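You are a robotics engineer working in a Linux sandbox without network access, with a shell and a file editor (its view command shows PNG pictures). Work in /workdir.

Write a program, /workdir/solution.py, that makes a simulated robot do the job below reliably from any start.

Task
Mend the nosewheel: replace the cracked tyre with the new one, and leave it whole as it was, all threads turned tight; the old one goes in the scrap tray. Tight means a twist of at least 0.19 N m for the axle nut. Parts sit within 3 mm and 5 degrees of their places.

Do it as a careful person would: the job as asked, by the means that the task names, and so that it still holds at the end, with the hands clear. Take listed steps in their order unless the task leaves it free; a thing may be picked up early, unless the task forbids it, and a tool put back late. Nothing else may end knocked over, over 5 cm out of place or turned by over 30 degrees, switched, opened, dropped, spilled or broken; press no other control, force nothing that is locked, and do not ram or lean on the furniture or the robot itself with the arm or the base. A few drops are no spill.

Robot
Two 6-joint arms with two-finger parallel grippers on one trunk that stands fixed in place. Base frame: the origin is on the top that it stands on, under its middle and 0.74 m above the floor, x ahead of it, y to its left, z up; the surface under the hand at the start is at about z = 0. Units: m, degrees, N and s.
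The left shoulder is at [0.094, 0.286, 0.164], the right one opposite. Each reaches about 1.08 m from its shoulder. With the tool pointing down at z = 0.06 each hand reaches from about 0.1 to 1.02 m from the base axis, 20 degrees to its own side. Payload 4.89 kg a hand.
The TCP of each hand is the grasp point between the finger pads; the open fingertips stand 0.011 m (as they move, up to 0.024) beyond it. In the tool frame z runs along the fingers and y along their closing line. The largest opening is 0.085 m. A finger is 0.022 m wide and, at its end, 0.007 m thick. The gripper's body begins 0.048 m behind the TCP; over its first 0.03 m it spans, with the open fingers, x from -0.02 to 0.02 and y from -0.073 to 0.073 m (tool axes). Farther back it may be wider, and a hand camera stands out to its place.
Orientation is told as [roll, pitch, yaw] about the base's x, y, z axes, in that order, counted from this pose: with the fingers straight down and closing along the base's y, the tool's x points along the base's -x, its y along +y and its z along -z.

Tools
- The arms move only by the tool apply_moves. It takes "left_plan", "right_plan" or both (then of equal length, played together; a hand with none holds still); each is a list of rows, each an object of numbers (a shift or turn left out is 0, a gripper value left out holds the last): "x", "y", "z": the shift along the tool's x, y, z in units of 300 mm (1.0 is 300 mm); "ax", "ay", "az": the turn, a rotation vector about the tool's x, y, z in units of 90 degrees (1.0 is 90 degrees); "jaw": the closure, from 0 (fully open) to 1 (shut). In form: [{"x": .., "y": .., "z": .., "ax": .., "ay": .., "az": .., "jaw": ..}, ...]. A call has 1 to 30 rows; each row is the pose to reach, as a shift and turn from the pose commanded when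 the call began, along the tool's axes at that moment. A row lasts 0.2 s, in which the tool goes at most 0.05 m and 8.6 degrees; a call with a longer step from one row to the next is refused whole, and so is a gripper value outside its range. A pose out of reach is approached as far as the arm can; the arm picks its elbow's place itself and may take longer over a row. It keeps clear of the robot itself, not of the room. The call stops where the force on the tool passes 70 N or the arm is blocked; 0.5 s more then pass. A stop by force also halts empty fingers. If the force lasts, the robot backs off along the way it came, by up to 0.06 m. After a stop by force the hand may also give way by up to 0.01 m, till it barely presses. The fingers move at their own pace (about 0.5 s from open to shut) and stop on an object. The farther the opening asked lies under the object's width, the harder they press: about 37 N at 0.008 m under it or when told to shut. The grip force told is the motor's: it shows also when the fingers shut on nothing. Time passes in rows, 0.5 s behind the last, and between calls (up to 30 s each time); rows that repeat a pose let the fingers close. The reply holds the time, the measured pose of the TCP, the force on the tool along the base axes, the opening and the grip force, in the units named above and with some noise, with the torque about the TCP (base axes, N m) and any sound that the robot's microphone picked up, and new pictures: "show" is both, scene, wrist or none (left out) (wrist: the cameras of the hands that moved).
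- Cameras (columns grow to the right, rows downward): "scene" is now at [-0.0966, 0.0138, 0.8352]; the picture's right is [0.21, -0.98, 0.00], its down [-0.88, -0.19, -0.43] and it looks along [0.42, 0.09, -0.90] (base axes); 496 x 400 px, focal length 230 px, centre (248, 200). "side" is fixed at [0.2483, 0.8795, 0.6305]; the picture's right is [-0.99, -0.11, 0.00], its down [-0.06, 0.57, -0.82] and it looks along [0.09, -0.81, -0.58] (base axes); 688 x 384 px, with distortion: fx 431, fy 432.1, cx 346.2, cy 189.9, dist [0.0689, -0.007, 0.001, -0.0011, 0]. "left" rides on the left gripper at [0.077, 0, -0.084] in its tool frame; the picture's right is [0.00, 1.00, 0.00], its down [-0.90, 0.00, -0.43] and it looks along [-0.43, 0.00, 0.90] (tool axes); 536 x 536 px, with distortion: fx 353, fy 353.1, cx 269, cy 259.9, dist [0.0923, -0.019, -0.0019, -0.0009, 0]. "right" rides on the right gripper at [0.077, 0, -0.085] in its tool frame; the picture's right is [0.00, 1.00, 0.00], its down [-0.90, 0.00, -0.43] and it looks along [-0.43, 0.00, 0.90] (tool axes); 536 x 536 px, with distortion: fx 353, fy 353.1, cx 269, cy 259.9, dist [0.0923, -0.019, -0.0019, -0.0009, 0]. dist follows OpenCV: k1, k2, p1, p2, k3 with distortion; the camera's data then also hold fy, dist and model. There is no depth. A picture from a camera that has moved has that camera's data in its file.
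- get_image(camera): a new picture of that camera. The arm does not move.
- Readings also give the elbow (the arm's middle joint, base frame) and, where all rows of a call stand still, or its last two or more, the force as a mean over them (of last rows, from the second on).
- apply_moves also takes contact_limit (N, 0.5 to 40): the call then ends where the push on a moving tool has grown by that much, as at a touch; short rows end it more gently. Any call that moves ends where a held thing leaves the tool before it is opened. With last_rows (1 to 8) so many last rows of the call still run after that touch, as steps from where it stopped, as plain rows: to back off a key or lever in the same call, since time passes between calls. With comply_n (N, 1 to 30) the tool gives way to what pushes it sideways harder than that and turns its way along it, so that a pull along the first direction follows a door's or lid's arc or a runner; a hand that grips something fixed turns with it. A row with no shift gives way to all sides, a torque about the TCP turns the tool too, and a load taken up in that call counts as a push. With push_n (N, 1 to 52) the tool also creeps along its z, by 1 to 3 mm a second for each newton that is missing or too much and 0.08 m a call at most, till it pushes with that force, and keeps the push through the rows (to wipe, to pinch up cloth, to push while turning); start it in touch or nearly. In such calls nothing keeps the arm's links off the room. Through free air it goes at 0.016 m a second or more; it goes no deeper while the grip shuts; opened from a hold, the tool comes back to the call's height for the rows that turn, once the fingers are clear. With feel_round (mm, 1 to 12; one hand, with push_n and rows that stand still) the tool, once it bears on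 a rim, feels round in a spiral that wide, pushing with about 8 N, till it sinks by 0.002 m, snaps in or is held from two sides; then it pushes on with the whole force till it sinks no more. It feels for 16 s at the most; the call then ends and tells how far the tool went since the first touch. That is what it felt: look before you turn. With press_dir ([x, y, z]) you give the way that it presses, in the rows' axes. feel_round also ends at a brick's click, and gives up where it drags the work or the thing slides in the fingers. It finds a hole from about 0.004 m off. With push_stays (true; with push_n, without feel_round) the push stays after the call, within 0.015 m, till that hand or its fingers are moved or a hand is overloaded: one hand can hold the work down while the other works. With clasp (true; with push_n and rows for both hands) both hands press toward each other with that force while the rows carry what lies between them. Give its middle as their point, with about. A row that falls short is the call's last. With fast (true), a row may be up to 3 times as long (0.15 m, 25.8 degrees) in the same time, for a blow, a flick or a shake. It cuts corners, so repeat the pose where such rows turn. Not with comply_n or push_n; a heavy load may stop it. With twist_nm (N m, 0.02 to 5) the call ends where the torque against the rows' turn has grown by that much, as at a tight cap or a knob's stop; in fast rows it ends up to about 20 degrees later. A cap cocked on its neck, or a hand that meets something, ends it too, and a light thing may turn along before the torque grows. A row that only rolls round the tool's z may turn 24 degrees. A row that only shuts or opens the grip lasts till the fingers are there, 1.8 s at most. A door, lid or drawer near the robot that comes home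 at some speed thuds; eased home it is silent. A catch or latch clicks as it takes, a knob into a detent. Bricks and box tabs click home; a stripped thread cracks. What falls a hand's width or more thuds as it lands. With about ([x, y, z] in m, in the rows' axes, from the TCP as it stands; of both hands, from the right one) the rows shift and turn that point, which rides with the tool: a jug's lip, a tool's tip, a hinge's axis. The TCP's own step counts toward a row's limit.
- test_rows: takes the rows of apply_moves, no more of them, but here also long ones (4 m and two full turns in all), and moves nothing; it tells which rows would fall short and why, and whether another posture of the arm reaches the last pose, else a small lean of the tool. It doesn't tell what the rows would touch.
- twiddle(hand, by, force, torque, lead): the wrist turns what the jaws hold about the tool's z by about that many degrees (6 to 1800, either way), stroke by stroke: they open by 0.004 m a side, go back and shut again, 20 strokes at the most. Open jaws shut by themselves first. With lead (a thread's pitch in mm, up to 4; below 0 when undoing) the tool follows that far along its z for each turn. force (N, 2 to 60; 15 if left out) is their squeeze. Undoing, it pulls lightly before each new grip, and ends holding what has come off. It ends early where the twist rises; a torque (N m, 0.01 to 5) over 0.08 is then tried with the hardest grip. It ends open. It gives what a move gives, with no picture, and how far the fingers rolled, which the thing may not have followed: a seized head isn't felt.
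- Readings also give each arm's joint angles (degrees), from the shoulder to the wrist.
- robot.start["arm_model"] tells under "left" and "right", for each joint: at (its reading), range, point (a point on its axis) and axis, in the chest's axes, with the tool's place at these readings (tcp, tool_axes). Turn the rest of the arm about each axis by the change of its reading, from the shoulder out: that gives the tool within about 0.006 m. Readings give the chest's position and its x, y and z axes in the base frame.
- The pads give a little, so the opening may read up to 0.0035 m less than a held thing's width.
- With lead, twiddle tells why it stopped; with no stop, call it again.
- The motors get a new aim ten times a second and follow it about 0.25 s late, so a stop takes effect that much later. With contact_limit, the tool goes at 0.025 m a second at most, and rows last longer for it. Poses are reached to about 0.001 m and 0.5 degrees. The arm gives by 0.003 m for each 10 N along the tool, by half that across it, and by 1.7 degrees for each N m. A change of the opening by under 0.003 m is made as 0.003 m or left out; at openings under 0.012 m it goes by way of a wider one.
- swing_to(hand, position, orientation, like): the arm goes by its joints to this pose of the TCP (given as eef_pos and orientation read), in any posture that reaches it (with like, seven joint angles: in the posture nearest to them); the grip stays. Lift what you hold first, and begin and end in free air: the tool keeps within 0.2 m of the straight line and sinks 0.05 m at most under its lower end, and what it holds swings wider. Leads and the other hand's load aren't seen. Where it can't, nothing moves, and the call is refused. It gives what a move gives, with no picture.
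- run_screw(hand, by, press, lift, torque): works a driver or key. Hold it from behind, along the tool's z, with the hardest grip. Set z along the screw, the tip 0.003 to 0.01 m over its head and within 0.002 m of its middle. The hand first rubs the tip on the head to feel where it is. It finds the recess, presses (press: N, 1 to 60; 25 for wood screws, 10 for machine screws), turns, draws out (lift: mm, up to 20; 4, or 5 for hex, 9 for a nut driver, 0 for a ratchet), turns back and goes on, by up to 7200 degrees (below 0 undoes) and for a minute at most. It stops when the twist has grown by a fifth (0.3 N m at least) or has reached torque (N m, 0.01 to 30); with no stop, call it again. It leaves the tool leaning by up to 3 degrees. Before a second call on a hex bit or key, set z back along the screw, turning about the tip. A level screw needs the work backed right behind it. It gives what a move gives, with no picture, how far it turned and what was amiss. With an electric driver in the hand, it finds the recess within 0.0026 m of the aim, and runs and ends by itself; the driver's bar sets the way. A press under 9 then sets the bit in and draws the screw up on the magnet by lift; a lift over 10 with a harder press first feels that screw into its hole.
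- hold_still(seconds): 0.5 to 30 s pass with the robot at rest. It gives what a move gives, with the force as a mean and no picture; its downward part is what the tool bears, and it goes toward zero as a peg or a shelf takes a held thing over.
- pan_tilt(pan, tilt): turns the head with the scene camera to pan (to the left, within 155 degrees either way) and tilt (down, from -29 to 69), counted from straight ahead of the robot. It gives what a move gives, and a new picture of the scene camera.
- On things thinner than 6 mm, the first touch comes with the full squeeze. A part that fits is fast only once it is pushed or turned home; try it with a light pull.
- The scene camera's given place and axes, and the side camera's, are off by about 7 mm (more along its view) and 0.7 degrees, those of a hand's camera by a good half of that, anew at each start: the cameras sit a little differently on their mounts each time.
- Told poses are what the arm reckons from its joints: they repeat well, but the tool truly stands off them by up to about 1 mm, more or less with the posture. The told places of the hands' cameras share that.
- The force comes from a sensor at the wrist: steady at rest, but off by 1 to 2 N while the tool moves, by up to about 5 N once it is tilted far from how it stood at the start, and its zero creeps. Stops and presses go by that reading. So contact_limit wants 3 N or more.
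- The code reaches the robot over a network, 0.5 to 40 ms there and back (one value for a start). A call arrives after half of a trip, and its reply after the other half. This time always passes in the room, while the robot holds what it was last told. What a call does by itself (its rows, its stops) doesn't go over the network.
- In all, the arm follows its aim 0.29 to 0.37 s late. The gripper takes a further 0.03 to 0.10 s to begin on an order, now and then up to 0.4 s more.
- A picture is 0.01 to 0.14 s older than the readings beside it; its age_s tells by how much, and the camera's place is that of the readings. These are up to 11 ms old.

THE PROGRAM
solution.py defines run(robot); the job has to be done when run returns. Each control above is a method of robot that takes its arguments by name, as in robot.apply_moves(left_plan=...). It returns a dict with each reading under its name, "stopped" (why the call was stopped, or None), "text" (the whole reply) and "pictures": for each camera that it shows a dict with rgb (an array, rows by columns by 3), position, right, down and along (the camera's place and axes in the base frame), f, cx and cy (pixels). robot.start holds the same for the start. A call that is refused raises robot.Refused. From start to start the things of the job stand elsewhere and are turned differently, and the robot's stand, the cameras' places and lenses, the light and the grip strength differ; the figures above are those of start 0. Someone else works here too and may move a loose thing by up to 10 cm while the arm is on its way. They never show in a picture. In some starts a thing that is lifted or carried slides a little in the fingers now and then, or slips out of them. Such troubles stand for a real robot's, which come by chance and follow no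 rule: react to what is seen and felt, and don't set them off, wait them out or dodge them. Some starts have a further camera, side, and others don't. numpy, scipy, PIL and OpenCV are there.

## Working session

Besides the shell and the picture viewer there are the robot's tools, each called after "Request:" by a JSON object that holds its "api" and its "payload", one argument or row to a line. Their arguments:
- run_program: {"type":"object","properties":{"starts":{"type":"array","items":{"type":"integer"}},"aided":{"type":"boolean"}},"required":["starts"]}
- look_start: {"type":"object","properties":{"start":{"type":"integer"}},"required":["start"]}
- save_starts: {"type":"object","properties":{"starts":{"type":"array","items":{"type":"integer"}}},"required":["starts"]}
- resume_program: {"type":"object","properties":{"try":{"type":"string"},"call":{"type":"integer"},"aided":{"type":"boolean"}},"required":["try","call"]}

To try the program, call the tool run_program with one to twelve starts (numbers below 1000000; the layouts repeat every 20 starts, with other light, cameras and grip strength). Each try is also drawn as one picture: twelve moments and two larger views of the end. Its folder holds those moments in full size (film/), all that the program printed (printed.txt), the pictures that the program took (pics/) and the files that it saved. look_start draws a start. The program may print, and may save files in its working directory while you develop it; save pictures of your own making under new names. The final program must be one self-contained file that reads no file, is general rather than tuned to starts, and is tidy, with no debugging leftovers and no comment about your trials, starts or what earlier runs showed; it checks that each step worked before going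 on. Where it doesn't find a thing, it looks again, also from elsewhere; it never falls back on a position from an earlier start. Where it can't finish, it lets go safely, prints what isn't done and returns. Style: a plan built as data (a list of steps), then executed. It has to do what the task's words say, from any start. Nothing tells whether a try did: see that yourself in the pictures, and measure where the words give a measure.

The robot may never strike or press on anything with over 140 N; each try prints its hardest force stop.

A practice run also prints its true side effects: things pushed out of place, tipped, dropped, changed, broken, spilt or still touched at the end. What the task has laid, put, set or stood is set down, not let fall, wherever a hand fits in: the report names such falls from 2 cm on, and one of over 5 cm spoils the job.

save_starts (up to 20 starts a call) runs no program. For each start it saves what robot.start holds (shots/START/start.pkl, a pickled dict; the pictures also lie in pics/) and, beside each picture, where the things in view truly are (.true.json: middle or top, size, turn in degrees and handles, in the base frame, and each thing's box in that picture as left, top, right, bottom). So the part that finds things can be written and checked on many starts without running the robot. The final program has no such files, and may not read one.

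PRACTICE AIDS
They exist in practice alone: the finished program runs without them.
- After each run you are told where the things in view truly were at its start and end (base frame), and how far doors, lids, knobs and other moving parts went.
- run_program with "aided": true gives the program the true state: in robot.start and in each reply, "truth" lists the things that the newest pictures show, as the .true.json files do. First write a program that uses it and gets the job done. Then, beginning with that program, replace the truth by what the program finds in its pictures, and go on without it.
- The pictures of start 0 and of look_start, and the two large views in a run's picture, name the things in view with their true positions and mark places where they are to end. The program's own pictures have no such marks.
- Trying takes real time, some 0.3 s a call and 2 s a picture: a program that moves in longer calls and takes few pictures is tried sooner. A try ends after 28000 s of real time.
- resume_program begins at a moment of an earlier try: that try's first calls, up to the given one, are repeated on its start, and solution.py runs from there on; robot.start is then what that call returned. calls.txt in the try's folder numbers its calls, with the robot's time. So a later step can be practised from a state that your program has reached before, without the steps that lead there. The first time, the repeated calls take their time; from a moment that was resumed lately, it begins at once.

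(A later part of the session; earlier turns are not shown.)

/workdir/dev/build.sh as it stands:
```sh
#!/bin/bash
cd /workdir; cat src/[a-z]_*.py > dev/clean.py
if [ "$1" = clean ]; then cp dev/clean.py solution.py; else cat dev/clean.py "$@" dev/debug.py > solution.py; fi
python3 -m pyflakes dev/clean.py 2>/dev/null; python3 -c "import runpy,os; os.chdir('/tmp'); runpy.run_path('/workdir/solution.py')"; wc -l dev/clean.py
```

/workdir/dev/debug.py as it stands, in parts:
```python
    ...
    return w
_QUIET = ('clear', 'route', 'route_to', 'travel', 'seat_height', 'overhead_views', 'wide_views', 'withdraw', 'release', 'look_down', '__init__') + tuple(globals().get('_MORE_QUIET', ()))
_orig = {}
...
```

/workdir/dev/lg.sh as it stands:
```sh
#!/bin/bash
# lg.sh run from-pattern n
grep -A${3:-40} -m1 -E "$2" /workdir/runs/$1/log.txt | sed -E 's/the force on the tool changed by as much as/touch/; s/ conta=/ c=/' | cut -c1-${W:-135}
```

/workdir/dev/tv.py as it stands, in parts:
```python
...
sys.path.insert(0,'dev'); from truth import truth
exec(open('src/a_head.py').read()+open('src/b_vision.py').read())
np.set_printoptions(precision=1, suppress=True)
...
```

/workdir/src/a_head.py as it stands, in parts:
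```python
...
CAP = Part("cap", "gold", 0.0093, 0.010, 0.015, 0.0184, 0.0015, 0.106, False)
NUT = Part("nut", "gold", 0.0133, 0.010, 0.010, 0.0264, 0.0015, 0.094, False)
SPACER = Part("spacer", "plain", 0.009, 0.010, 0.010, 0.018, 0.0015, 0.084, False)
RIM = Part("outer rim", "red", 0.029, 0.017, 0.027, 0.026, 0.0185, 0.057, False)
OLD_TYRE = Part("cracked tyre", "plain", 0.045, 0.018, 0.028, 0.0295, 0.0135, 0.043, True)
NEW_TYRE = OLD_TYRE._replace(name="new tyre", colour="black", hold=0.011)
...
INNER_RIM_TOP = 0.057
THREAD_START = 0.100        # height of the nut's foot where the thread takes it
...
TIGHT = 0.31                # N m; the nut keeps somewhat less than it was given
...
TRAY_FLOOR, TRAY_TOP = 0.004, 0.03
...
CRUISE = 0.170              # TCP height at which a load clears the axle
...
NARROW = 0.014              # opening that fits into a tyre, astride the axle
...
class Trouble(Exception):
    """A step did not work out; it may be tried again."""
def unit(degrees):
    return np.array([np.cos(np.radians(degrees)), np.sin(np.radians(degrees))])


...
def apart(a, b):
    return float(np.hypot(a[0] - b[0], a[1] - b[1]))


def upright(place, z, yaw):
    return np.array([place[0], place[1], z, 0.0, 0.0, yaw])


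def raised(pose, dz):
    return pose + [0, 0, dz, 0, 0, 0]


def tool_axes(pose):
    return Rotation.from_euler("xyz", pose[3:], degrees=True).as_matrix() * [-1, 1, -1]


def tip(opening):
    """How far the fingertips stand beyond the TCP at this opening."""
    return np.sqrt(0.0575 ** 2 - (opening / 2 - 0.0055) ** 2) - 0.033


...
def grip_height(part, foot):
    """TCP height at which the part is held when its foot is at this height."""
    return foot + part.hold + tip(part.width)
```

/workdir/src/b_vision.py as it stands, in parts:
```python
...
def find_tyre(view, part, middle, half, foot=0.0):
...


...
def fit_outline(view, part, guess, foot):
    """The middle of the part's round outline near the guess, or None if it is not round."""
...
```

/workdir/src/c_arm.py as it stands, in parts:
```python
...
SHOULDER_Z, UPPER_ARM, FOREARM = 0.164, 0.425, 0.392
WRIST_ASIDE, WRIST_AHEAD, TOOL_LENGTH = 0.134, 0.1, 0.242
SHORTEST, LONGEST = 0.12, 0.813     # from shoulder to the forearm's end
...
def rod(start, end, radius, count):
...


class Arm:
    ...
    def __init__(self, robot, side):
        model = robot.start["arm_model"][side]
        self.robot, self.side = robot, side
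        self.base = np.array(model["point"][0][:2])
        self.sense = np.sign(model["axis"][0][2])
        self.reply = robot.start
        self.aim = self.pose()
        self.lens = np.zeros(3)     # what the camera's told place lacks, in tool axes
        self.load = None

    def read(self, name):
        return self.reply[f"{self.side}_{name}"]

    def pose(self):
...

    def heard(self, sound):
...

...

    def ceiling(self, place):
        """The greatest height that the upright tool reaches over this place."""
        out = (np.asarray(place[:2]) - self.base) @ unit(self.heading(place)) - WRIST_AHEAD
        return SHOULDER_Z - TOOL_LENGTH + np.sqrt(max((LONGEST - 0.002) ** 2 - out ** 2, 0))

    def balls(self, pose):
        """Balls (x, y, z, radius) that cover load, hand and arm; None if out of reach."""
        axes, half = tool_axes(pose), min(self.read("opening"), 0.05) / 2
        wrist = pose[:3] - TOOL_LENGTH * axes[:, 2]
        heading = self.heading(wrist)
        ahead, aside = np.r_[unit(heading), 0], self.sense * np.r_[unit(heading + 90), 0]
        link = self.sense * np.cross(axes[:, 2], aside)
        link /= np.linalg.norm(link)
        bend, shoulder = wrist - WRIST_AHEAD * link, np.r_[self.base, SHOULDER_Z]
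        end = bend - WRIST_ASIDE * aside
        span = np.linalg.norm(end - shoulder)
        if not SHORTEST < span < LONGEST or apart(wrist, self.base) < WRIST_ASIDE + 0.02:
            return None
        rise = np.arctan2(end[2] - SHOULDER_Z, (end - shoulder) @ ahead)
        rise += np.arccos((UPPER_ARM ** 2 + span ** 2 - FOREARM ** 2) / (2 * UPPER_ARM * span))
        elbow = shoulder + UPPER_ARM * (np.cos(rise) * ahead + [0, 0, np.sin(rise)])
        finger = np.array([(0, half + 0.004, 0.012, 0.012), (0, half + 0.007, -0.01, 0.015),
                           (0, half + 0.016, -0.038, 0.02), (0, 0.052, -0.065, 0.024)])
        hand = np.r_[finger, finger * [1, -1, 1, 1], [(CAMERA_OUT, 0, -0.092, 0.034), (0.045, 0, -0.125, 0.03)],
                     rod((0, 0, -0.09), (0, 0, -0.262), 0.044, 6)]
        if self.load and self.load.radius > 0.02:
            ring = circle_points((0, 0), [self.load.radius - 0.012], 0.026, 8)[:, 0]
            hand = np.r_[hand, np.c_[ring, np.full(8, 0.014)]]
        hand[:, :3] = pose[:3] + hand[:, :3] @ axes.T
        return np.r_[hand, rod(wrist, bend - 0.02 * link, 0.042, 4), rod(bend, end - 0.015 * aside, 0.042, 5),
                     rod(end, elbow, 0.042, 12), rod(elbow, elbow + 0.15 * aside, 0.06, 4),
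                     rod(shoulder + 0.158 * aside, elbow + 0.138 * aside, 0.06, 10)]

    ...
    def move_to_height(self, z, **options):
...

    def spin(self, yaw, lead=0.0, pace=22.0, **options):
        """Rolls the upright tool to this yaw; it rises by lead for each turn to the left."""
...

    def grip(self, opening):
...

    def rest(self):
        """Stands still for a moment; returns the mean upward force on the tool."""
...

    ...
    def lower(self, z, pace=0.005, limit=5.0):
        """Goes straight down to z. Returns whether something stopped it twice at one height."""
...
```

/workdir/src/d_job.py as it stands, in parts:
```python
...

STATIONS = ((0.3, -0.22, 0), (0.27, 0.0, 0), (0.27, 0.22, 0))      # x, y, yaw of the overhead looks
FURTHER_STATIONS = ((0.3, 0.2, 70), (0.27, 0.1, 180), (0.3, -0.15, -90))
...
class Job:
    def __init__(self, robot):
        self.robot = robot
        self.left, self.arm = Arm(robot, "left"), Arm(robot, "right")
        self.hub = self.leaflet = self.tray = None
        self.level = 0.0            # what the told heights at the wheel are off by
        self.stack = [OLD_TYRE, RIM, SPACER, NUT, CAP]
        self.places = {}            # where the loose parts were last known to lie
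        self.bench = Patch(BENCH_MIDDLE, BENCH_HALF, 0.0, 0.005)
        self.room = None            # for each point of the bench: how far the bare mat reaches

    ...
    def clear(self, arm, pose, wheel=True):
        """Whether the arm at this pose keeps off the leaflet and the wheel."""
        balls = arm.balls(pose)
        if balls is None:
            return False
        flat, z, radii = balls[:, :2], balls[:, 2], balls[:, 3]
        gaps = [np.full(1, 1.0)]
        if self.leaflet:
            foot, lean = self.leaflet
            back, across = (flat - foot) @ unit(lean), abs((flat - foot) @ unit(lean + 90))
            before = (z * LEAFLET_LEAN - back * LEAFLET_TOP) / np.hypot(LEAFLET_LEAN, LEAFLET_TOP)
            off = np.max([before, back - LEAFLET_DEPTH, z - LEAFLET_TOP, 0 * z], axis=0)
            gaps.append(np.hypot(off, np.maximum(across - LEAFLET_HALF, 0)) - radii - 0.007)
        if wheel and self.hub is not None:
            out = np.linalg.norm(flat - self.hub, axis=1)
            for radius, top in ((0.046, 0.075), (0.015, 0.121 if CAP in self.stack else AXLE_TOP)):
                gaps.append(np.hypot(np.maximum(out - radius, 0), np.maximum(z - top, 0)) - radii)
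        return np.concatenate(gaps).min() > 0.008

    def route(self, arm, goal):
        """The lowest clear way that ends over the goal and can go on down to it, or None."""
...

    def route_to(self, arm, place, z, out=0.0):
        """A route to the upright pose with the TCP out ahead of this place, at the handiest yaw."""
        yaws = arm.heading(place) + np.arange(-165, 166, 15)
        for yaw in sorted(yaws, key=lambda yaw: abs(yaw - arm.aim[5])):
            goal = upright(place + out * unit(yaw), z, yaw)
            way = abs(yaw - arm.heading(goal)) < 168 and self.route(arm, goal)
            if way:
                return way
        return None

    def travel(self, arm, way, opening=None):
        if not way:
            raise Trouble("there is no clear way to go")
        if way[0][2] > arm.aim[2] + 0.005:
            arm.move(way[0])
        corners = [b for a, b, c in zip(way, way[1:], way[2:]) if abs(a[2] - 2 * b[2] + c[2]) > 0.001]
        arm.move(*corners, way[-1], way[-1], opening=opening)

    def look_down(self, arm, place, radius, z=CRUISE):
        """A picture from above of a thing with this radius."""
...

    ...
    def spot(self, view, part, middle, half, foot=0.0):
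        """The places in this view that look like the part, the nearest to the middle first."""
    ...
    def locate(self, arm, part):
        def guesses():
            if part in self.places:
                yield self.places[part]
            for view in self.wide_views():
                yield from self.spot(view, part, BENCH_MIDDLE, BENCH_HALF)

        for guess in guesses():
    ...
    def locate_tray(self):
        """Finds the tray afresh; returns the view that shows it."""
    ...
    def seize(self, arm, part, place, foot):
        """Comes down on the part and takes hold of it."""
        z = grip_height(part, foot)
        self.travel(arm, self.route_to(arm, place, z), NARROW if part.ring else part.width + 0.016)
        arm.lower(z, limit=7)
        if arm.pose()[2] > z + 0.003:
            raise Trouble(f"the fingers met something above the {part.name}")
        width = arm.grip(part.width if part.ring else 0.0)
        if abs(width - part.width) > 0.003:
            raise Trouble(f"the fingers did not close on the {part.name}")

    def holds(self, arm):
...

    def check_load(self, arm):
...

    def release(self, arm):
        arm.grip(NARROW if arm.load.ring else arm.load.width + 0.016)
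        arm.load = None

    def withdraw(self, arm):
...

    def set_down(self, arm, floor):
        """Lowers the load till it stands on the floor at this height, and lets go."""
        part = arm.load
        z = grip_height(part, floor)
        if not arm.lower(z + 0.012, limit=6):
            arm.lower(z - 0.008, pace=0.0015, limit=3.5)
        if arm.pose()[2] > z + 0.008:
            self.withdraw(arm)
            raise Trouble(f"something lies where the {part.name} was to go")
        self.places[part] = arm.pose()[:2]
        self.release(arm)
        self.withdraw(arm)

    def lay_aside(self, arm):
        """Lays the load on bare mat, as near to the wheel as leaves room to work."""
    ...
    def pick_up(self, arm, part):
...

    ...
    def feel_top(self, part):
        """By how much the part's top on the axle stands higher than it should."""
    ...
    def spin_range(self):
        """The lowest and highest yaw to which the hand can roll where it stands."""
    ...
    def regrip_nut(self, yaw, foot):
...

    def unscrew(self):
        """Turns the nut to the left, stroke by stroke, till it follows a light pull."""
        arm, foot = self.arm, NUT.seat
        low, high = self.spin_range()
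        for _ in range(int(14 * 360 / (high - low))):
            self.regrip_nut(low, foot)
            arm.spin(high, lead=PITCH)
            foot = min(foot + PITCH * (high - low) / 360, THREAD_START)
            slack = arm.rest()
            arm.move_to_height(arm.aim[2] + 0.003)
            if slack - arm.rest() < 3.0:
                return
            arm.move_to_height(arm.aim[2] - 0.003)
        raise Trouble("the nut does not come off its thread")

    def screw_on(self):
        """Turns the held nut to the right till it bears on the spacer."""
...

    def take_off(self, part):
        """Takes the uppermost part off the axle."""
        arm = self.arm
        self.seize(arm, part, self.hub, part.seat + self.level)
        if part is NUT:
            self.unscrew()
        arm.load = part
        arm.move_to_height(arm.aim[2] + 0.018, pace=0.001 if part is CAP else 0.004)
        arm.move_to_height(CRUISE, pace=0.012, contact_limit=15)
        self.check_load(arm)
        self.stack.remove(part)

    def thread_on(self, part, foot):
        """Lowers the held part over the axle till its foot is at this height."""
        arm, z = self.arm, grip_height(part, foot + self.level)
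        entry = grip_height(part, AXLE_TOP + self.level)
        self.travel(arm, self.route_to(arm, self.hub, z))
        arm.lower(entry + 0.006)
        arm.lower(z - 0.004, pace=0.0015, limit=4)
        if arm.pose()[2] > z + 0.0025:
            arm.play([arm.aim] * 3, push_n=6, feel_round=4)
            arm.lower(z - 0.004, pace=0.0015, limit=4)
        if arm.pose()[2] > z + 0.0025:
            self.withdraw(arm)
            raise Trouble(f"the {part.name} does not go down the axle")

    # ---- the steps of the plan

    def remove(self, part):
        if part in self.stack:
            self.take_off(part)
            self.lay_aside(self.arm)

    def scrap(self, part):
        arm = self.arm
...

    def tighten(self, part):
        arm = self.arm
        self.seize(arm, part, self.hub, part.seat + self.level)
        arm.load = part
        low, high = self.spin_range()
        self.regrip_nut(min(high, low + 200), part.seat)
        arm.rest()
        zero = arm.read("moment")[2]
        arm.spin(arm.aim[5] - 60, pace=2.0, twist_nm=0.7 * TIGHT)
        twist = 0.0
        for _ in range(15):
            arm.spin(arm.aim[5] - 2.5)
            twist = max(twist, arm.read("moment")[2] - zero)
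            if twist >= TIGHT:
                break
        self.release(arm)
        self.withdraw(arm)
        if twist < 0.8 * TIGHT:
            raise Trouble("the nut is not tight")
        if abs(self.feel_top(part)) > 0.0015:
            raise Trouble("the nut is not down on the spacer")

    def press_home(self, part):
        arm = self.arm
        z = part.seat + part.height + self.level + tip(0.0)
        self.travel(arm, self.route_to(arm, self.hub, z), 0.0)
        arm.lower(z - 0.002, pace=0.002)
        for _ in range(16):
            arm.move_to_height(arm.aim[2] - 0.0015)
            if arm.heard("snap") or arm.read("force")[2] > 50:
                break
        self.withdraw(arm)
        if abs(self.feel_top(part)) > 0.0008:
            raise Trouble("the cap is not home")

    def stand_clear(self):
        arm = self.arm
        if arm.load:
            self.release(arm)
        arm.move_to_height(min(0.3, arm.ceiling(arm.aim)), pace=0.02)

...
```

```bash
cd /workdir && cat > dev/ed.py <<'EOF'
H='src/a_head.py'; V='src/b_vision.py'; A='src/c_arm.py'; J='src/d_job.py'
def sub(path, old, new):
    s=open(path).read()
    assert s.count(old)==1, (path, old, s.count(old))
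    open(path,'w').write(s.replace(old,new))
def cut(path, start, end, new):
    """replace from start up to (not including) end"""
    s=open(path).read()
    assert s.count(start)==1, (path, start, s.count(start))
    i=s.index(start); j=len(s) if end is None else s.index(end, i+1)
    open(path,'w').write(s[:i]+new+s[j:])
EOF
python3 - <<'EOF'
exec(open('dev/ed.py').read())
cut(A,'    def ceiling(self, place):','        rise = np.arctan2(end[2]','''    def skeleton(self, pose):
        """The wrist, the bend behind it and the forearm's end; the directions ahead and aside."""
        along = tool_axes(pose)[:, 2]
        wrist = pose[:3] - TOOL_LENGTH * along
        heading = self.heading(wrist)
        ahead, aside = np.r_[unit(heading), 0], self.sense * np.r_[unit(heading + 90), 0]
        link = self.sense * np.cross(along, aside)
        bend = wrist - WRIST_AHEAD * link / np.linalg.norm(link)
        return wrist, bend, bend - WRIST_ASIDE * aside, ahead, aside

    def ceiling(self, pose):
        """The greatest height to which this pose can be raised."""
        end = self.skeleton(pose)[2]
        return pose[2] + SHOULDER_Z - end[2] + np.sqrt(max((LONGEST - 0.002) ** 2 - apart(end, self.base) ** 2, 0))

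    def balls(self, pose):
        """Balls (x, y, z, radius) that cover load, hand and arm; None if out of reach."""
        wrist, bend, end, ahead, aside = self.skeleton(pose)
        shoulder, half = np.r_[self.base, SHOULDER_Z], min(self.read("opening"), 0.05) / 2
        span = np.linalg.norm(end - shoulder)
        if not SHORTEST < span < LONGEST or apart(wrist, self.base) < WRIST_ASIDE + 0.02:
            return None
''')
sub(A,'hand[:, :3] @ axes.T','hand[:, :3] @ tool_axes(pose).T')
sub(A,'rod(wrist, bend - 0.02 * link, 0.042, 4)','rod(wrist, bend + 0.2 * (bend - wrist), 0.042, 4)')
sub(A,'''        self.load = None
''','''        self.load = None
        self.gap = 0.085            # the opening that lets go of what it last gripped
''')
cut(J,'    def route_to(','    def travel(','''    def route_to(self, arm, place, z, out=0.0, leans=(0,)):
        """A route that takes the fingertips out ahead of this place, at the handiest yaw.

        The hand leans about its closing line by the first of the leans that will do."""
        yaws = sorted(arm.heading(place) + np.arange(-165, 166, 15), key=lambda yaw: abs(yaw - arm.aim[5]))
        for lean in leans:
            for yaw in yaws:
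                goal = upright(place + (out + tip(0.0) * np.sin(np.radians(lean))) * unit(yaw), z, yaw)
                goal[4] = lean
                way = abs(yaw - arm.heading(goal)) < 168 and self.route(arm, goal)
                if way:
                    return way
        return None

''')
sub(J,'''        self.travel(arm, self.route_to(arm, place, z), NARROW if part.ring else part.width + 0.016)
''','''        arm.gap = NARROW if part.ring else part.width + 0.016
        self.travel(arm, self.route_to(arm, place, z), arm.gap)
''')
sub(J,'arm.grip(NARROW if arm.load.ring else arm.load.width + 0.016)','arm.grip(arm.gap)')
sub(J,'''        z = grip_height(part, floor)
        if not arm.lower(z + 0.012, limit=6):
            arm.lower(z - 0.008, pace=0.0015, limit=3.5)
''','''        z = grip_height(part, floor) + part.radius * abs(np.sin(np.radians(arm.aim[4])))
        if not arm.lower(z + 0.012, limit=6):
            arm.lower(z - 0.012, pace=0.0015, limit=3.5)
''')
sub(J,'''                yield self.places[part]
''','''                yield self.places[part]
                if self.route_to(arm, self.places[part], 0.3):
                    yield from self.spot(self.look_down(arm, self.places[part], 0.1, 0.3), part, self.places[part], 0.3)
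''')
cut(J,'    def unscrew(self):','        low, high = self.spin_range()\n        for _ in range(int','''    def unscrew(self, foot):
        """Turns the nut to the left, stroke by stroke, till it follows a light pull."""
        arm = self.arm
''')
cut(J,'    def take_off(self, part):','    def thread_on(','''    def take_off(self, part, foot):
        """Takes the uppermost part off the axle."""
        arm = self.arm
        self.seize(arm, part, self.hub, foot + self.level)
        if part is NUT:
            self.unscrew(foot)
        arm.load = part
        arm.move_to_height(arm.aim[2] + 0.018, pace=0.001 if part is CAP else 0.004)
        arm.move_to_height(CRUISE, pace=0.012, contact_limit=15)
        self.check_load(arm)
        self.mounted.discard(part)

    def foot_on_axle(self, part):
        """The height at which the part sits on the axle, or None; after a mishap it is made sure of."""
        if not self.unsure:
            return part.seat if part in self.mounted else None
        if part.ring:
            there = fit_outline(self.look_down(self.arm, self.hub, part.radius, 0.22), part, self.hub, part.seat)
            return None if there is None else part.seat
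        excess = self.feel_top(part)
        return part.seat + excess if excess > -0.004 else None

    def fetch(self, part):
        """Gets the part into the hand, from the axle or from wherever it lies."""
        foot = self.foot_on_axle(part)
        if foot is None:
            self.mounted.discard(part)
            self.pick_up(self.arm, part)
        else:
            self.take_off(part, foot)

''')
cut(J,'    # ---- the steps of the plan','    def tighten(','''    def check_seated(self, part, tolerance):
        if abs(self.feel_top(part)) > tolerance:
            raise Trouble(f"the {part.name} is not down in its place")

    # ---- the steps of the plan

    def remove(self, part):
        self.fetch(part)
        self.lay_aside(self.arm)

    def scrap(self, part):
        arm = self.arm
        self.locate_tray()
        self.fetch(part)
        self.travel(arm, self.route_to(arm, self.tray[0], grip_height(part, TRAY_FLOOR), leans=(0, 8, -8, 16, -16)))
        self.check_load(arm)
        self.set_down(arm, TRAY_FLOOR)
        place = find_tyre(self.locate_tray(), part, self.tray[0], 0.12, TRAY_FLOOR)
        if place is None or apart(place, self.tray[0]) > 0.035:
            raise Trouble(f"the {part.name} is not seen in the tray")

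    def fit(self, part):
        arm = self.arm
        self.fetch(part)
        self.thread_on(part, {NEW_TYRE: INNER_RIM_TOP - part.hold, NUT: THREAD_START, CAP: CAP.seat + 0.002}.get(part, part.seat))
        self.places.pop(part, None)
        self.mounted.add(part)
        arm.load = None
        if part is NUT:
            self.screw_on()
            self.tighten(part)
        self.release(arm)
        self.withdraw(arm)
        if part is CAP:
            self.press_home(part)
        if not part.ring:
            self.check_seated(part, 0.0008 if part is CAP else 0.0015)

''')
cut(J,'    def tighten(',None,'''    def tighten(self, part):
        arm = self.arm
        low, high = self.spin_range()
        self.regrip_nut(min(high, low + 200), part.seat)
        arm.rest()
        zero = arm.read("moment")[2]
        arm.spin(arm.aim[5] - 60, pace=2.0, twist_nm=0.7 * TIGHT)
        twist = 0.0
        for _ in range(15):
            arm.spin(arm.aim[5] - 2.5)
            twist = max(twist, arm.read("moment")[2] - zero)
            if twist >= TIGHT:
                break
        if twist < 0.8 * TIGHT:
            raise Trouble("the nut is not tight")

    def press_home(self, part):
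        arm = self.arm
        z = part.seat + part.height + self.level + tip(0.0)
        self.travel(arm, self.route_to(arm, self.hub, z), 0.0)
        arm.lower(z - 0.002, pace=0.002)
        for _ in range(16):
            arm.move_to_height(arm.aim[2] - 0.0015)
            if arm.heard("snap") or arm.read("force")[2] > 50:
                break
        self.withdraw(arm)

    # ---- carrying the plan out

    def free_hand(self):
        """Lays down what the hand still holds, or lets go, and raises it."""
        arm = self.arm
        if arm.load and not self.holds(arm):
            self.places[arm.load], arm.load = arm.pose()[:2], None
        if not arm.load:
            self.release(arm)
        self.withdraw(arm)
        if arm.load:
            self.lay_aside(arm)

    def attempt(self, title, step, *arguments):
        """Carries a step out, again if need be. Returns whether it worked."""
        self.unsure = False
        for _ in range(TRIES):
            try:
                if self.unsure:
                    self.free_hand()
                step(self, *arguments)
                return True
            except (Trouble, self.robot.Refused) as trouble:
                print(f"While trying to {title}: {trouble}.")
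                self.unsure = True
        return False

    def stand_clear(self):
        self.free_hand()
        self.arm.move_to_height(min(0.3, self.arm.ceiling(self.arm.aim)), pace=0.02)


PLAN = [
    ("raise the hands", Job.raise_hands),
    ("find the wheel", Job.find_wheel),
    ("fold the left arm away", Job.park_left_arm),
    ("survey the bench", Job.survey),
    ("measure the wheel", Job.measure_wheel),
    ("pull the cap off", Job.remove, CAP),
    ("unscrew the nut", Job.remove, NUT),
    ("lift the spacer off", Job.remove, SPACER),
    ("lift the outer rim off", Job.remove, RIM),
    ("put the cracked tyre into the tray", Job.scrap, OLD_TYRE),
    ("fit the new tyre", Job.fit, NEW_TYRE),
    ("fit the outer rim", Job.fit, RIM),
    ("fit the spacer", Job.fit, SPACER),
    ("screw the nut on tight", Job.fit, NUT),
    ("press the cap on", Job.fit, CAP),
]


def run(robot):
    job, left = Job(robot), list(PLAN)
    while left and job.attempt(*left[0]):
        del left[0]
    if not job.attempt("stand clear", Job.stand_clear):
        left.append(("stand clear",))
    print("Not done: " + "; ".join(entry[0] for entry in left) if left else "The nosewheel is mended.")
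''')
sub(J,'self.stack = [OLD_TYRE, RIM, SPACER, NUT, CAP]','self.mounted = {OLD_TYRE, RIM, SPACER, NUT, CAP}\n        self.unsure = False         # whether something went wrong in the present step')
sub(J,'CAP in self.stack','CAP in self.mounted')
sub(J,'STATIONS = ((0.3, -0.22, 0)','TRIES = 6\nSTATIONS = ((0.3, -0.22, 0)')
EOF
sed -i "s/^_QUIET = (/_QUIET = ('attempt', 'holds', 'check_load', /" dev/debug.py; dev/build.sh; dev/lg.sh 018_start3 ">screw_on" 120 | grep -v "^>regrip" | awk 'NR<8 || /tighten/{f=1} f' | tail -n 75 | cut -c1-125
```

```text
981 dev/clean.py
   #306 r t493.1 p[239.6 229.7 119.3] o[-0.1 0.0 -137.0] F[1.2 -1.6 2.7] Mz0.0 w26.9 g41   
   #307 r t500.1 p[240.1 229.9 118.5] o[0.1 -0.2 -41.1] F[0.7 0.2 0.7] Mz-0.09 w26.9 g41 twist=0.1 STOP  the torque grew by t
   #308 r t501.2 p[240.0 229.9 118.4] o[0.1 -0.2 -40.6] F[0.4 -0.4 0.2] Mz0.0 w42.2 g0   
   #309 r t502.5 p[239.9 229.6 143.4] o[0.1 -0.2 -40.6] F[0.2 0.3 -0.8] Mz-0.02 w42.2 g0   
   #310 r t503.4 p[239.9 229.8 170.0] o[0.1 -0.2 -40.6] F[1.0 -0.4 -0.1] Mz-0.01 w42.2 g0   
>tighten  nut
>seize  right nut [239.6 229.3] 0.0931
   #312 r t504.5 p[239.1 229.5 169.9] o[0.1 -0.2 -41.5] F[1.0 -0.6 -0.4] Mz0.0 w42.2 g0   
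   #313 r t507.4 p[239.6 229.2 118.8] o[0.1 -0.2 -41.4] F[0.8 -0.4 0.4] Mz0.0 w42.2 g0 c=7  
   #314 r t508.7 p[239.9 229.8 119.1] o[0.3 -0.2 -41.5] F[2.1 1.5 0.9] Mz0.0 w26.9 g41   
>spin_range 
<spin_range (-96.9338,223.0662)
   #317 r t509.8 p[239.6 228.5 118.4] o[-0.1 0.1 -41.5] F[0.5 -0.5 0.3] Mz0.02 w36.5 g0   
   #318 r t510.7 p[239.5 228.5 118.4] o[-0.1 0.1 -41.5] F[0.5 -0.5 0.3] Mz0.02 w36.5 g0   
   #319 r t512.8 p[239.5 228.6 118.4] o[0.0 0.1 103.7] F[1.2 0.2 0.3] Mz0.0 w36.5 g0   
   #320 r t513.9 p[240.3 228.7 118.5] o[-0.1 0.1 103.7] F[3.1 -0.2 1.9] Mz-0.02 w26.2 g41   
   #321 r t515.0 p[240.3 228.7 118.5] o[-0.1 0.1 103.7] F[3.5 0.3 1.3] Mz-0.03 w26.2 g41   
   #322 r t518.7 p[239.9 228.9 118.4] o[-0.1 0.1 87.8] F[0.6 -0.1 0.1] Mz-0.19 w25.9 g41 twist=0.217 STOP  the torque grew by
   #323 r t519.6 p[239.9 228.9 118.4] o[-0.1 0.1 86.3] F[0.9 0.0 0.6] Mz0.23 w25.9 g41   
   #324 r t520.5 p[239.9 229.0 118.4] o[-0.1 0.1 84.1] F[1.3 -0.4 0.8] Mz0.26 w25.9 g41   
   #325 r t521.4 p[239.8 229.0 118.4] o[-0.1 0.1 81.5] F[0.8 -0.2 0.4] Mz0.3 w25.9 g41   
   #326 r t522.5 p[239.8 229.0 118.4] o[-0.1 0.1 81.0] F[1.0 0.0 0.1] Mz0.0 w41.9 g0   
   #327 r t523.8 p[239.5 228.9 143.6] o[-0.1 0.0 81.0] F[0.6 -0.3 -0.1] Mz-0.01 w41.9 g0   
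   #328 r t524.7 p[239.5 228.8 170.0] o[-0.1 0.1 81.0] F[0.8 -0.1 -0.1] Mz0.0 w41.9 g0   
>feel_top  nut
   #330 r t525.8 p[239.4 229.9 169.9] o[-0.1 0.1 78.9] F[0.4 -0.5 0.0] Mz-0.01 w12.2 g0   
   #331 r t527.9 p[239.6 229.3 135.4] o[-0.1 0.1 78.9] F[0.5 -0.5 0.5] Mz0.02 w12.2 g0 c=5  
   #332 r t530.6 p[239.5 229.1 128.0] o[-0.1 0.1 78.9] F[0.2 -0.4 1.0] Mz-0.01 w12.2 g0 c=3 STOP  touch  
   #333 r t531.9 p[239.5 229.1 128.0] o[-0.1 0.1 78.9] F[0.2 -0.4 0.9] Mz0.0 w12.2 g0 c=3 STOP  touch  
   #334 r t533.2 p[239.1 229.1 153.0] o[-0.1 0.1 78.9] F[0.4 -0.7 -0.3] Mz-0.02 w12.2 g0   
   #335 r t534.1 p[239.3 228.9 170.4] o[-0.1 0.1 78.9] F[1.0 -0.5 -0.3] Mz-0.01 w12.2 g0   
<feel_top 0.0004
>fit  cap
>pick_up  right cap
>locate  right cap
>examine  right cap [285.2 335.3]
   #338 r t536.0 p[297.9 411.4 170.2] o[0.1 0.0 79.4] F[0.0 -0.8 -0.6] Mz-0.01 w12.2 g0   
   #339 PIC 17 tyre[240 230 57]t0 outer rim[240 230 70]t0 axle nut[240 230 99]t0 axle cap[286 336 8]t0 cracked tyre[272 -122 
>spot   cap [285.2 335.3] 0.1600
<spot ([285.5 335.0])
>fit_outline  cap [285.5 335.0] 0.0000
<fit_outline [285.6 335.0]
<examine [285.6 335.0]
<locate [285.6 335.0]
>seize  right cap [285.6 335.0] 0.0000
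   #341 r t537.4 p[284.7 335.0 170.2] o[0.2 -0.1 94.4] F[1.1 -0.1 0.1] Mz-0.01 w33.9 g0   
   #342 r t542.1 p[284.1 335.3 70.5] o[0.2 0.0 94.4] F[0.5 -0.5 0.1] Mz0.01 w33.9 g0 c=7  
   #343 r t544.6 p[284.3 335.5 26.3] o[0.2 -0.1 94.4] F[0.6 -0.2 0.4] Mz0.01 w33.9 g0 c=7  
   #344 r t545.7 p[284.3 335.5 26.3] o[0.2 -0.1 94.4] F[0.8 -0.3 0.5] Mz0.0 w17.9 g41   
   #345 r t547.0 p[284.2 335.3 50.9] o[0.2 -0.1 94.4] F[0.5 0.1 -0.4] Mz-0.02 w17.9 g41   
   #346 r t548.3 p[284.4 334.9 170.3] o[0.2 -0.1 94.4] F[0.2 -0.6 -0.5] Mz0.0 w17.9 g42   
>check_load  right
>holds  right
<holds True
>thread_on  cap 0.1080
   #348 r t549.8 p[239.4 228.8 170.0] o[-0.1 -0.1 93.9] F[0.6 -0.1 -0.4] Mz-0.01 w17.9 g41   
   #349 r t551.7 p[239.5 228.9 144.7] o[-0.1 -0.1 93.9] F[0.3 -0.6 0.3] Mz0.0 w17.9 g41 c=5  
   #350 r t554.3 p[239.9 229.8 133.2] o[-0.1 -0.1 93.9] F[0.4 -0.1 1.2] Mz0.01 w17.9 g40 c=4 STOP  touch  
   #351 r t555.6 p[239.9 229.8 133.2] o[0.0 -0.1 93.9] F[0.4 -0.2 1.2] Mz0.01 w17.9 g41 c=4 STOP  touch  
   #352 r t556.7 p[239.9 229.8 133.2] o[0.0 -0.1 93.9] F[0.4 -0.6 0.2] Mz0.03 w34.6 g0   
   #353 r t558.0 p[240.0 229.3 157.9] o[0.0 -0.1 93.9] F[0.8 -0.2 0.0] Mz-0.01 w34.6 g0   
   #354 r t558.9 p[239.9 229.5 169.8] o[0.0 -0.1 93.9] F[0.4 0.1 -0.3] Mz-0.02 w34.6 g0   
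>press_home  cap
   #356 r t560.6 p[239.9 229.6 169.9] o[0.0 -0.1 93.9] F[0.6 0.0 -0.4] Mz-0.02 w0.0 g30   
   #357 r t564.2 p[239.9 229.9 145.4] o[0.0 -0.1 93.9] F[0.7 -0.2 1.1] Mz0.02 w0.0 g31 c=5 STOP  touch  
   #358 r t565.4 p[239.9 229.7 145.4] o[0.0 -0.1 93.9] F[0.1 0.3 1.4] Mz0.02 w0.0 g31 c=5 STOP  touch  
   #359 r t566.3 p[240.0 229.7 145.3] o[-0.1 -0.1 93.9] F[-0.3 -0.4 4.8] Mz0.03 w0.0 g31   
   #360 r t567.2 p[240.1 229.9 145.2] o[-0.1 -0.2 93.9] F[-0.1 -0.8 6.8] Mz0.02 w0.0 g31   
   #361 r t568.1 p[240.2 229.7 145.1] o[-0.1 -0.3 93.9] F[-0.8 0.5 9.1] Mz0.01 w0.0 g32   
   #362 r t569.0 p[240.2 230.1 144.9] o[-0.1 -0.3 93.9] F[-0.8 -1.2 13.4] Mz0.02 w0.0 g31   
   #363 r t569.9 p[240.3 230.1 144.9] o[-0.1 -0.4 93.9] F[-1.5 -0.5 15.4] Mz0.02 w0.0 g31   
   #364 r t570.8 p[240.2 230.0 145.0] o[-0.2 -0.4 93.9] F[-0.1 -0.1 17.4] Mz0.02 w0.0 g31   
   #365 r t571.7 p[239.8 230.0 143.9] o[-0.1 -0.4 93.9] F[-2.9 -1.0 20.0] Mz0.03 w0.0 g30   heard: snap
   #366 r t573.0 p[240.3 229.0 159.1] o[0.0 -0.1 93.9] F[1.0 -0.1 -0.1] Mz-0.01 w0.0 g30   
   #367 r t573.9 p[240.1 229.1 170.1] o[-0.1 -0.1 93.9] F[0.8 -0.4 -0.4] Mz-0.02 w0.0 g30   
```

Request:
{"api": "run_program", "payload": {
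  "starts": [0,2,12,13,18,1,5,9,10,15,16,17],
  "aided": true
}}

```text
start 0: the program ran to its end; ended at 593 s after 384 calls; force stops 0; side effects: none; picture: runs/019_start0/film.png
truly, at the start (base frame, m): tyre middle [0.316, 0.383, 0.014], turned 31.0 degrees; outer rim middle [0.24, 0.18, 0.07], turned -90.0 degrees; axle spacer middle [0.24, 0.18, 0.089], turned -90.0 degrees; axle nut middle [0.24, 0.18, 0.099], turned -90.0 degrees; axle cap middle [0.24, 0.18, 0.113], turned -90.0 degrees; cracked tyre middle [0.24, 0.18, 0.057], turned -90.0 degrees; scrap tray top [0.27, -0.17, 0.004], turned -90.0 degrees; leaflet middle [0.589, 0.102, 0.133], turned -108.0 degrees; duct tape middle [0.69, 0.63, 0.024], turned -78.0 degrees
truly, at the end (base frame, m): tyre middle [0.24, 0.181, 0.057], turned 30.0 degrees; outer rim middle [0.24, 0.18, 0.07], turned -90.0 degrees; axle spacer middle [0.24, 0.18, 0.089], turned -90.0 degrees; axle nut middle [0.24, 0.18, 0.099], turned -26.0 degrees; axle cap middle [0.24, 0.18, 0.113], turned -106.0 degrees; cracked tyre middle [0.271, -0.17, 0.018], turned -95.0 degrees; scrap tray top [0.27, -0.17, 0.004], turned -90.0 degrees; leaflet middle [0.589, 0.102, 0.133], turned -108.0 degrees
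The nosewheel is mended.

start 2: the program ran to its end; ended at 621 s after 447 calls; force stops 0; side effects: none; picture: runs/019_start2/film.png
truly, at the start (base frame, m): tyre middle [0.156, 0.201, 0.014], turned -95.0 degrees; outer rim middle [0.24, -0.02, 0.07], turned -90.0 degrees; axle nut middle [0.24, -0.02, 0.099], turned -90.0 degrees; axle cap middle [0.24, -0.02, 0.113], turned -90.0 degrees; cracked tyre middle [0.24, -0.02, 0.057], turned -90.0 degrees; scrap tray top [0.27, -0.37, 0.004], turned -90.0 degrees; leaflet middle [0.569, -0.19, 0.133], turned -79.0 degrees; scrap tray middle [0.27, -0.37, 0.015], turned -90.0 degrees
truly, at the end (base frame, m): tyre middle [0.241, -0.02, 0.057], turned -101.0 degrees; outer rim middle [0.24, -0.02, 0.07], turned -87.0 degrees; axle nut middle [0.24, -0.02, 0.099], turned -61.0 degrees; axle cap middle [0.24, -0.02, 0.113], turned -91.0 degrees; cracked tyre middle [0.273, -0.368, 0.018], turned -162.0 degrees; scrap tray top [0.272, -0.366, 0.004], turned -90.0 degrees; leaflet middle [0.569, -0.19, 0.133], turned -79.0 degrees
While trying to fit the outer rim: stopped in row 3 (right hand): the held thing left the tool; the commanded pose is now the measured one.
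The nosewheel is mended.

start 12: the program ran to its end; ended at 678 s after 499 calls; force stops 0; side effects: none; picture: runs/019_start12/film.png
truly, at the start (base frame, m): tyre middle [0.141, 0.267, 0.014], turned 50.0 degrees; outer rim middle [0.14, 0.13, 0.07], turned -90.0 degrees; axle spacer middle [0.14, 0.13, 0.089], turned -90.0 degrees; axle nut middle [0.14, 0.13, 0.099], turned -90.0 degrees; axle cap middle [0.14, 0.13, 0.113], turned -90.0 degrees; cracked tyre middle [0.14, 0.13, 0.057], turned -90.0 degrees; scrap tray top [0.17, -0.22, 0.004], turned -90.0 degrees; leaflet middle [0.451, 0.125, 0.133], turned -93.0 degrees; duct tape middle [0.59, 0.58, 0.024], turned -78.0 degrees
truly, at the end (base frame, m): tyre middle [0.141, 0.13, 0.057], turned 45.0 degrees; outer rim middle [0.14, 0.13, 0.07], turned -90.0 degrees; axle spacer middle [0.14, 0.13, 0.089], turned -91.0 degrees; axle nut middle [0.14, 0.13, 0.099], turned -30.0 degrees; axle cap middle [0.14, 0.13, 0.113], turned -107.0 degrees; cracked tyre middle [0.176, -0.223, 0.018], turned -15.0 degrees; scrap tray top [0.176, -0.223, 0.004], turned -90.0 degrees; leaflet middle [0.451, 0.125, 0.133], turned -93.0 degrees
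While trying to put the cracked tyre into the tray: a pose was out of reach.
The nosewheel is mended.

start 13: the program ran to its end; ended at 574 s after 382 calls; force stops 0; side effects: none; picture: runs/019_start13/film.png
truly, at the start (base frame, m): tyre middle [0.35, 0.258, 0.014], turned -32.0 degrees; outer rim middle [0.24, 0.18, 0.07], turned -90.0 degrees; axle nut middle [0.24, 0.18, 0.099], turned -90.0 degrees; axle cap middle [0.24, 0.18, 0.113], turned -90.0 degrees; cracked tyre middle [0.24, 0.18, 0.057], turned -90.0 degrees; scrap tray top [0.27, -0.17, 0.004], turned -90.0 degrees; leaflet middle [0.546, 0.124, 0.133], turned -89.0 degrees
truly, at the end (base frame, m): tyre middle [0.24, 0.181, 0.057], turned -27.0 degrees; outer rim middle [0.24, 0.18, 0.07], turned -90.0 degrees; axle nut middle [0.24, 0.18, 0.099], turned -26.0 degrees; axle cap middle [0.24, 0.18, 0.113], turned -90.0 degrees; cracked tyre middle [0.271, -0.17, 0.018], turned -95.0 degrees; scrap tray top [0.27, -0.17, 0.004], turned -90.0 degrees; leaflet middle [0.546, 0.124, 0.133], turned -89.0 degrees
The nosewheel is mended.

start 18: the program ran to its end; ended at 608 s after 437 calls; force stops 0; side effects: none; picture: runs/019_start18/film.png
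truly, at the start (base frame, m): tyre middle [0.226, 0.245, 0.014], turned 68.0 degrees; outer rim middle [0.19, 0.08, 0.07], turned -90.0 degrees; axle nut middle [0.19, 0.08, 0.099], turned -90.0 degrees; axle cap middle [0.19, 0.08, 0.113], turned -90.0 degrees; cracked tyre middle [0.19, 0.08, 0.057], turned -90.0 degrees; scrap tray top [0.22, -0.27, 0.004], turned -90.0 degrees; leaflet middle [0.468, 0.099, 0.133], turned -110.0 degrees; stubby screwdriver middle [0.64, -0.56, 0.017], turned -110.0 degrees
truly, at the end (base frame, m): tyre middle [0.19, 0.08, 0.057], turned 64.0 degrees; outer rim middle [0.19, 0.08, 0.07], turned -90.0 degrees; axle nut middle [0.19, 0.08, 0.099], turned -27.0 degrees; axle cap middle [0.19, 0.08, 0.113], turned -166.0 degrees; cracked tyre middle [0.221, -0.269, 0.018], turned -160.0 degrees; scrap tray top [0.22, -0.266, 0.004], turned -90.0 degrees; leaflet middle [0.468, 0.099, 0.133], turned -110.0 degrees
While trying to screw the nut on tight: the fingers did not close on the nut.
The nosewheel is mended.

start 1: the program ran to its end; ended at 568 s after 381 calls; force stops 0; side effects: none; picture: runs/019_start1/film.png
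truly, at the start (base frame, m): tyre middle [0.255, 0.4, 0.014], turned -91.0 degrees; outer rim middle [0.24, 0.18, 0.07], turned -90.0 degrees; axle nut middle [0.24, 0.18, 0.099], turned -90.0 degrees; axle cap middle [0.24, 0.18, 0.113], turned -90.0 degrees; cracked tyre middle [0.24, 0.18, 0.057], turned -90.0 degrees; scrap tray top [0.27, -0.17, 0.004], turned -90.0 degrees; leaflet middle [0.551, 0.153, 0.133], turned -96.0 degrees; scrap tray middle [0.27, -0.17, 0.015], turned -90.0 degrees
truly, at the end (base frame, m): tyre middle [0.24, 0.18, 0.057], turned -97.0 degrees; outer rim middle [0.24, 0.18, 0.07], turned -104.0 degrees; axle nut middle [0.24, 0.18, 0.099], turned -12.0 degrees; axle cap middle [0.24, 0.18, 0.113], turned -91.0 degrees; cracked tyre middle [0.272, -0.171, 0.018], turned -96.0 degrees; scrap tray top [0.27, -0.17, 0.004], turned -90.0 degrees; leaflet middle [0.551, 0.153, 0.133], turned -96.0 degrees
The nosewheel is mended.

start 5: the program ran to its end; ended at 578 s after 384 calls; force stops 0; side effects: none; picture: runs/019_start5/film.png
truly, at the start (base frame, m): tyre middle [0.112, 0.262, 0.014], turned 124.0 degrees; outer rim middle [0.24, 0.23, 0.07], turned -90.0 degrees; axle nut middle [0.24, 0.23, 0.099], turned -90.0 degrees; axle cap middle [0.24, 0.23, 0.113], turned -90.0 degrees; cracked tyre middle [0.24, 0.23, 0.057], turned -90.0 degrees; scrap tray top [0.27, -0.12, 0.004], turned -90.0 degrees; leaflet middle [0.511, 0.25, 0.133], turned -93.0 degrees; duct tape middle [0.69, 0.68, 0.024], turned -78.0 degrees; scrap tray middle [0.27, -0.12, 0.015], turned -90.0 degrees
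truly, at the end (base frame, m): tyre middle [0.24, 0.23, 0.057], turned 127.0 degrees; outer rim middle [0.24, 0.23, 0.07], turned -89.0 degrees; axle nut middle [0.24, 0.23, 0.099], turned -25.0 degrees; axle cap middle [0.24, 0.23, 0.113], turned -74.0 degrees; cracked tyre middle [0.272, -0.119, 0.018], turned -90.0 degrees; scrap tray top [0.27, -0.12, 0.004], turned -90.0 degrees; leaflet middle [0.511, 0.25, 0.133], turned -93.0 degrees
The nosewheel is mended.

start 9: the program ran to its end; ended at 579 s after 389 calls; force stops 0; side effects: none; picture: runs/019_start9/film.png
truly, at the start (base frame, m): tyre middle [0.372, 0.411, 0.014], turned -157.0 degrees; outer rim middle [0.19, 0.23, 0.07], turned -90.0 degrees; axle nut middle [0.19, 0.23, 0.099], turned -90.0 degrees; axle cap middle [0.19, 0.23, 0.113], turned -90.0 degrees; cracked tyre middle [0.19, 0.23, 0.057], turned -90.0 degrees; scrap tray top [0.22, -0.12, 0.004], turned -90.0 degrees; leaflet middle [0.478, 0.018, 0.133], turned -92.0 degrees; duct tape middle [0.64, 0.68, 0.024], turned -78.0 degrees
truly, at the end (base frame, m): tyre middle [0.19, 0.23, 0.057], turned -150.0 degrees; outer rim middle [0.19, 0.23, 0.07], turned -94.0 degrees; axle nut middle [0.19, 0.23, 0.099], turned -24.0 degrees; axle cap middle [0.19, 0.23, 0.113], turned -88.0 degrees; cracked tyre middle [0.22, -0.121, 0.018], turned -89.0 degrees; scrap tray top [0.22, -0.12, 0.004], turned -90.0 degrees; leaflet middle [0.478, 0.018, 0.133], turned -92.0 degrees
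The nosewheel is mended.

start 10: the program ran to its end; ended at 326 s after 244 calls; force stops 0; side effects: none; picture: runs/019_start10/film.png
truly, at the start (base frame, m): tyre middle [0.477, 0.29, 0.014], turned 143.0 degrees; outer rim middle [0.24, 0.18, 0.07], turned -90.0 degrees; axle nut middle [0.24, 0.18, 0.099], turned -90.0 degrees; axle cap middle [0.24, 0.18, 0.113], turned -90.0 degrees; cracked tyre middle [0.24, 0.18, 0.057], turned -90.0 degrees; scrap tray top [0.27, -0.17, 0.004], turned -90.0 degrees; leaflet middle [0.526, -0.025, 0.133], turned -75.0 degrees; scrap tray middle [0.27, -0.17, 0.015], turned -90.0 degrees
truly, at the end (base frame, m): inner rim middle [0.24, 0.18, 0.049], turned -89.0 degrees; tyre middle [0.477, 0.29, 0.014], turned 143.0 degrees; outer rim middle [0.155, 0.265, 0.014], turned -110.0 degrees; axle nut middle [0.225, 0.295, 0.005], turned -15.0 degrees; axle cap middle [0.35, 0.216, 0.008], turned -97.0 degrees; cracked tyre middle [0.271, -0.171, 0.018], turned -95.0 degrees; scrap tray top [0.27, -0.17, 0.004], turned -90.0 degrees; leaflet middle [0.526, -0.025, 0.133], turned -75.0 degrees; duct tape middle [0.69, 0.63, 0.024], turned -78.0 degrees
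While trying to fit the new tyre: there is no clear way to go.
While trying to fit the new tyre: there is no clear way to go.
While trying to fit the new tyre: there is no clear way to go.
While trying to fit the new tyre: there is no clear way to go.
While trying to fit the new tyre: there is no clear way to go.
While trying to fit the new tyre: there is no clear way to go.
Not done: fit the new tyre; fit the outer rim; fit the spacer; screw the nut on tight; press the cap on

start 15: the program ran to its end; ended at 648 s after 429 calls; force stops 0; side effects: none; picture: runs/019_start15/film.png
truly, at the start (base frame, m): tyre middle [0.274, 0.384, 0.014], turned 25.0 degrees; outer rim middle [0.24, 0.18, 0.07], turned -90.0 degrees; axle nut middle [0.24, 0.18, 0.099], turned -90.0 degrees; axle cap middle [0.24, 0.18, 0.113], turned -90.0 degrees; cracked tyre middle [0.24, 0.18, 0.057], turned -90.0 degrees; scrap tray top [0.27, -0.17, 0.004], turned -90.0 degrees; leaflet middle [0.561, 0.046, 0.133], turned -93.0 degrees
truly, at the end (base frame, m): tyre middle [0.24, 0.18, 0.057], turned 20.0 degrees; outer rim middle [0.24, 0.18, 0.07], turned -91.0 degrees; axle nut middle [0.24, 0.18, 0.099], turned -9.0 degrees; axle cap middle [0.24, 0.18, 0.113], turned -91.0 degrees; cracked tyre middle [0.27, -0.17, 0.018], turned -95.0 degrees; scrap tray top [0.27, -0.17, 0.004], turned -90.0 degrees; leaflet middle [0.561, 0.046, 0.133], turned -93.0 degrees
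While trying to put the cracked tyre into the tray: something lies where the cracked tyre was to go.
While trying to put the cracked tyre into the tray: something lies where the cracked tyre was to go.
The nosewheel is mended.

start 16: the program ran to its end; ended at 318 s after 259 calls; force stops 0; side effects: none; picture: runs/019_start16/film.png
truly, at the start (base frame, m): tyre middle [0.243, 0.104, 0.014], turned -54.0 degrees; outer rim middle [0.14, 0.23, 0.07], turned -90.0 degrees; axle nut middle [0.14, 0.23, 0.099], turned -90.0 degrees; axle cap middle [0.14, 0.23, 0.113], turned -90.0 degrees; cracked tyre middle [0.14, 0.23, 0.057], turned -90.0 degrees; scrap tray top [0.17, -0.12, 0.004], turned -90.0 degrees; leaflet middle [0.453, 0.142, 0.133], turned -85.0 degrees
truly, at the end (base frame, m): inner rim middle [0.14, 0.23, 0.049], turned -90.0 degrees; tyre middle [0.243, 0.104, 0.014], turned -54.0 degrees; outer rim middle [0.191, 0.395, 0.014], turned 180.0 degrees; axle nut middle [0.255, 0.23, 0.005], turned -16.0 degrees; axle cap middle [0.206, 0.325, 0.008], turned -62.0 degrees; cracked tyre middle [0.176, -0.117, 0.018], turned -87.0 degrees; scrap tray top [0.171, -0.12, 0.004], turned -90.0 degrees; scrap tray middle [0.171, -0.12, 0.015], turned -90.0 degrees; leaflet middle [0.453, 0.142, 0.133], turned -85.0 degrees
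While trying to put the cracked tyre into the tray: stopped in row 3 (right hand): the arm was blocked (forearm on something outside); the commanded pose is now the measured one.
While trying to put the cracked tyre into the tray: stopped in row 2 (right hand): the arm was blocked (forearm on something outside); the commanded pose is now the measured one.
While trying to put the cracked tyre into the tray: stopped in row 2 (right hand): the arm was blocked; the commanded pose is now the measured one.
While trying to put the cracked tyre into the tray: stopped in row 2 (right hand): the arm was blocked (forearm on something outside); the commanded pose is now the measured one.
While trying to put the cracked tyre into the tray: stopped in row 2 (right hand): the arm was blocked; the commanded pose is now the measured one.
While trying to put the cracked tyre into the tray: stopped in row 2 (right hand): the arm was blocked; the commanded pose is now the measured one.
Not done: put the cracked tyre into the tray; fit the new tyre; fit the outer rim; fit the spacer; screw the nut on tight; press the cap on

start 17: the program ran to its end; ended at 339 s after 410 calls; force stops 0; side effects: none; picture: runs/019_start17/film.png
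truly, at the start (base frame, m): tyre middle [0.214, 0.463, 0.014], turned -74.0 degrees; outer rim middle [0.24, 0.23, 0.07], turned -90.0 degrees; axle nut middle [0.24, 0.23, 0.099], turned -90.0 degrees; axle cap middle [0.24, 0.23, 0.113], turned -90.0 degrees; cracked tyre middle [0.24, 0.23, 0.057], turned -90.0 degrees; scrap tray top [0.27, -0.12, 0.004], turned -90.0 degrees; leaflet middle [0.505, 0.193, 0.133], turned -106.0 degrees; duct tape middle [0.69, 0.68, 0.024], turned -78.0 degrees
truly, at the end (base frame, m): inner rim middle [0.24, 0.23, 0.049], turned -91.0 degrees; tyre middle [0.214, 0.463, 0.014], turned -74.0 degrees; outer rim middle [0.284, 0.34, 0.014], turned -90.0 degrees; axle spacer middle [0.209, 0.34, 0.005], turned -70.0 degrees; axle nut middle [0.355, 0.211, 0.005], turned -14.0 degrees; axle cap middle [0.324, 0.15, 0.008], turned -100.0 degrees; cracked tyre middle [0.275, -0.119, 0.018], turned -91.0 degrees; scrap tray top [0.27, -0.12, 0.004], turned -90.0 degrees; leaflet middle [0.505, 0.193, 0.133], turned -106.0 degrees
While trying to fit the new tyre: there is no clear way to go.
While trying to fit the new tyre: there is no clear way to go.
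While trying to fit the new tyre: there is no clear way to go.
While trying to fit the new tyre: there is no clear way to go.
While trying to fit the new tyre: there is no clear way to go.
While trying to fit the new tyre: there is no clear way to go.
While trying to stand clear: a pose was out of reach.
While trying to stand clear: a pose was out of reach.
While trying to stand clear: a pose was out of reach.
While trying to stand clear: a pose was out of reach.
While trying to stand clear: a pose was out of reach.
While trying to stand clear: a pose was out of reach.
Not done: fit the new tyre; fit the outer rim; fit the spacer; screw the nut on tight; press the cap on; stand clear
```

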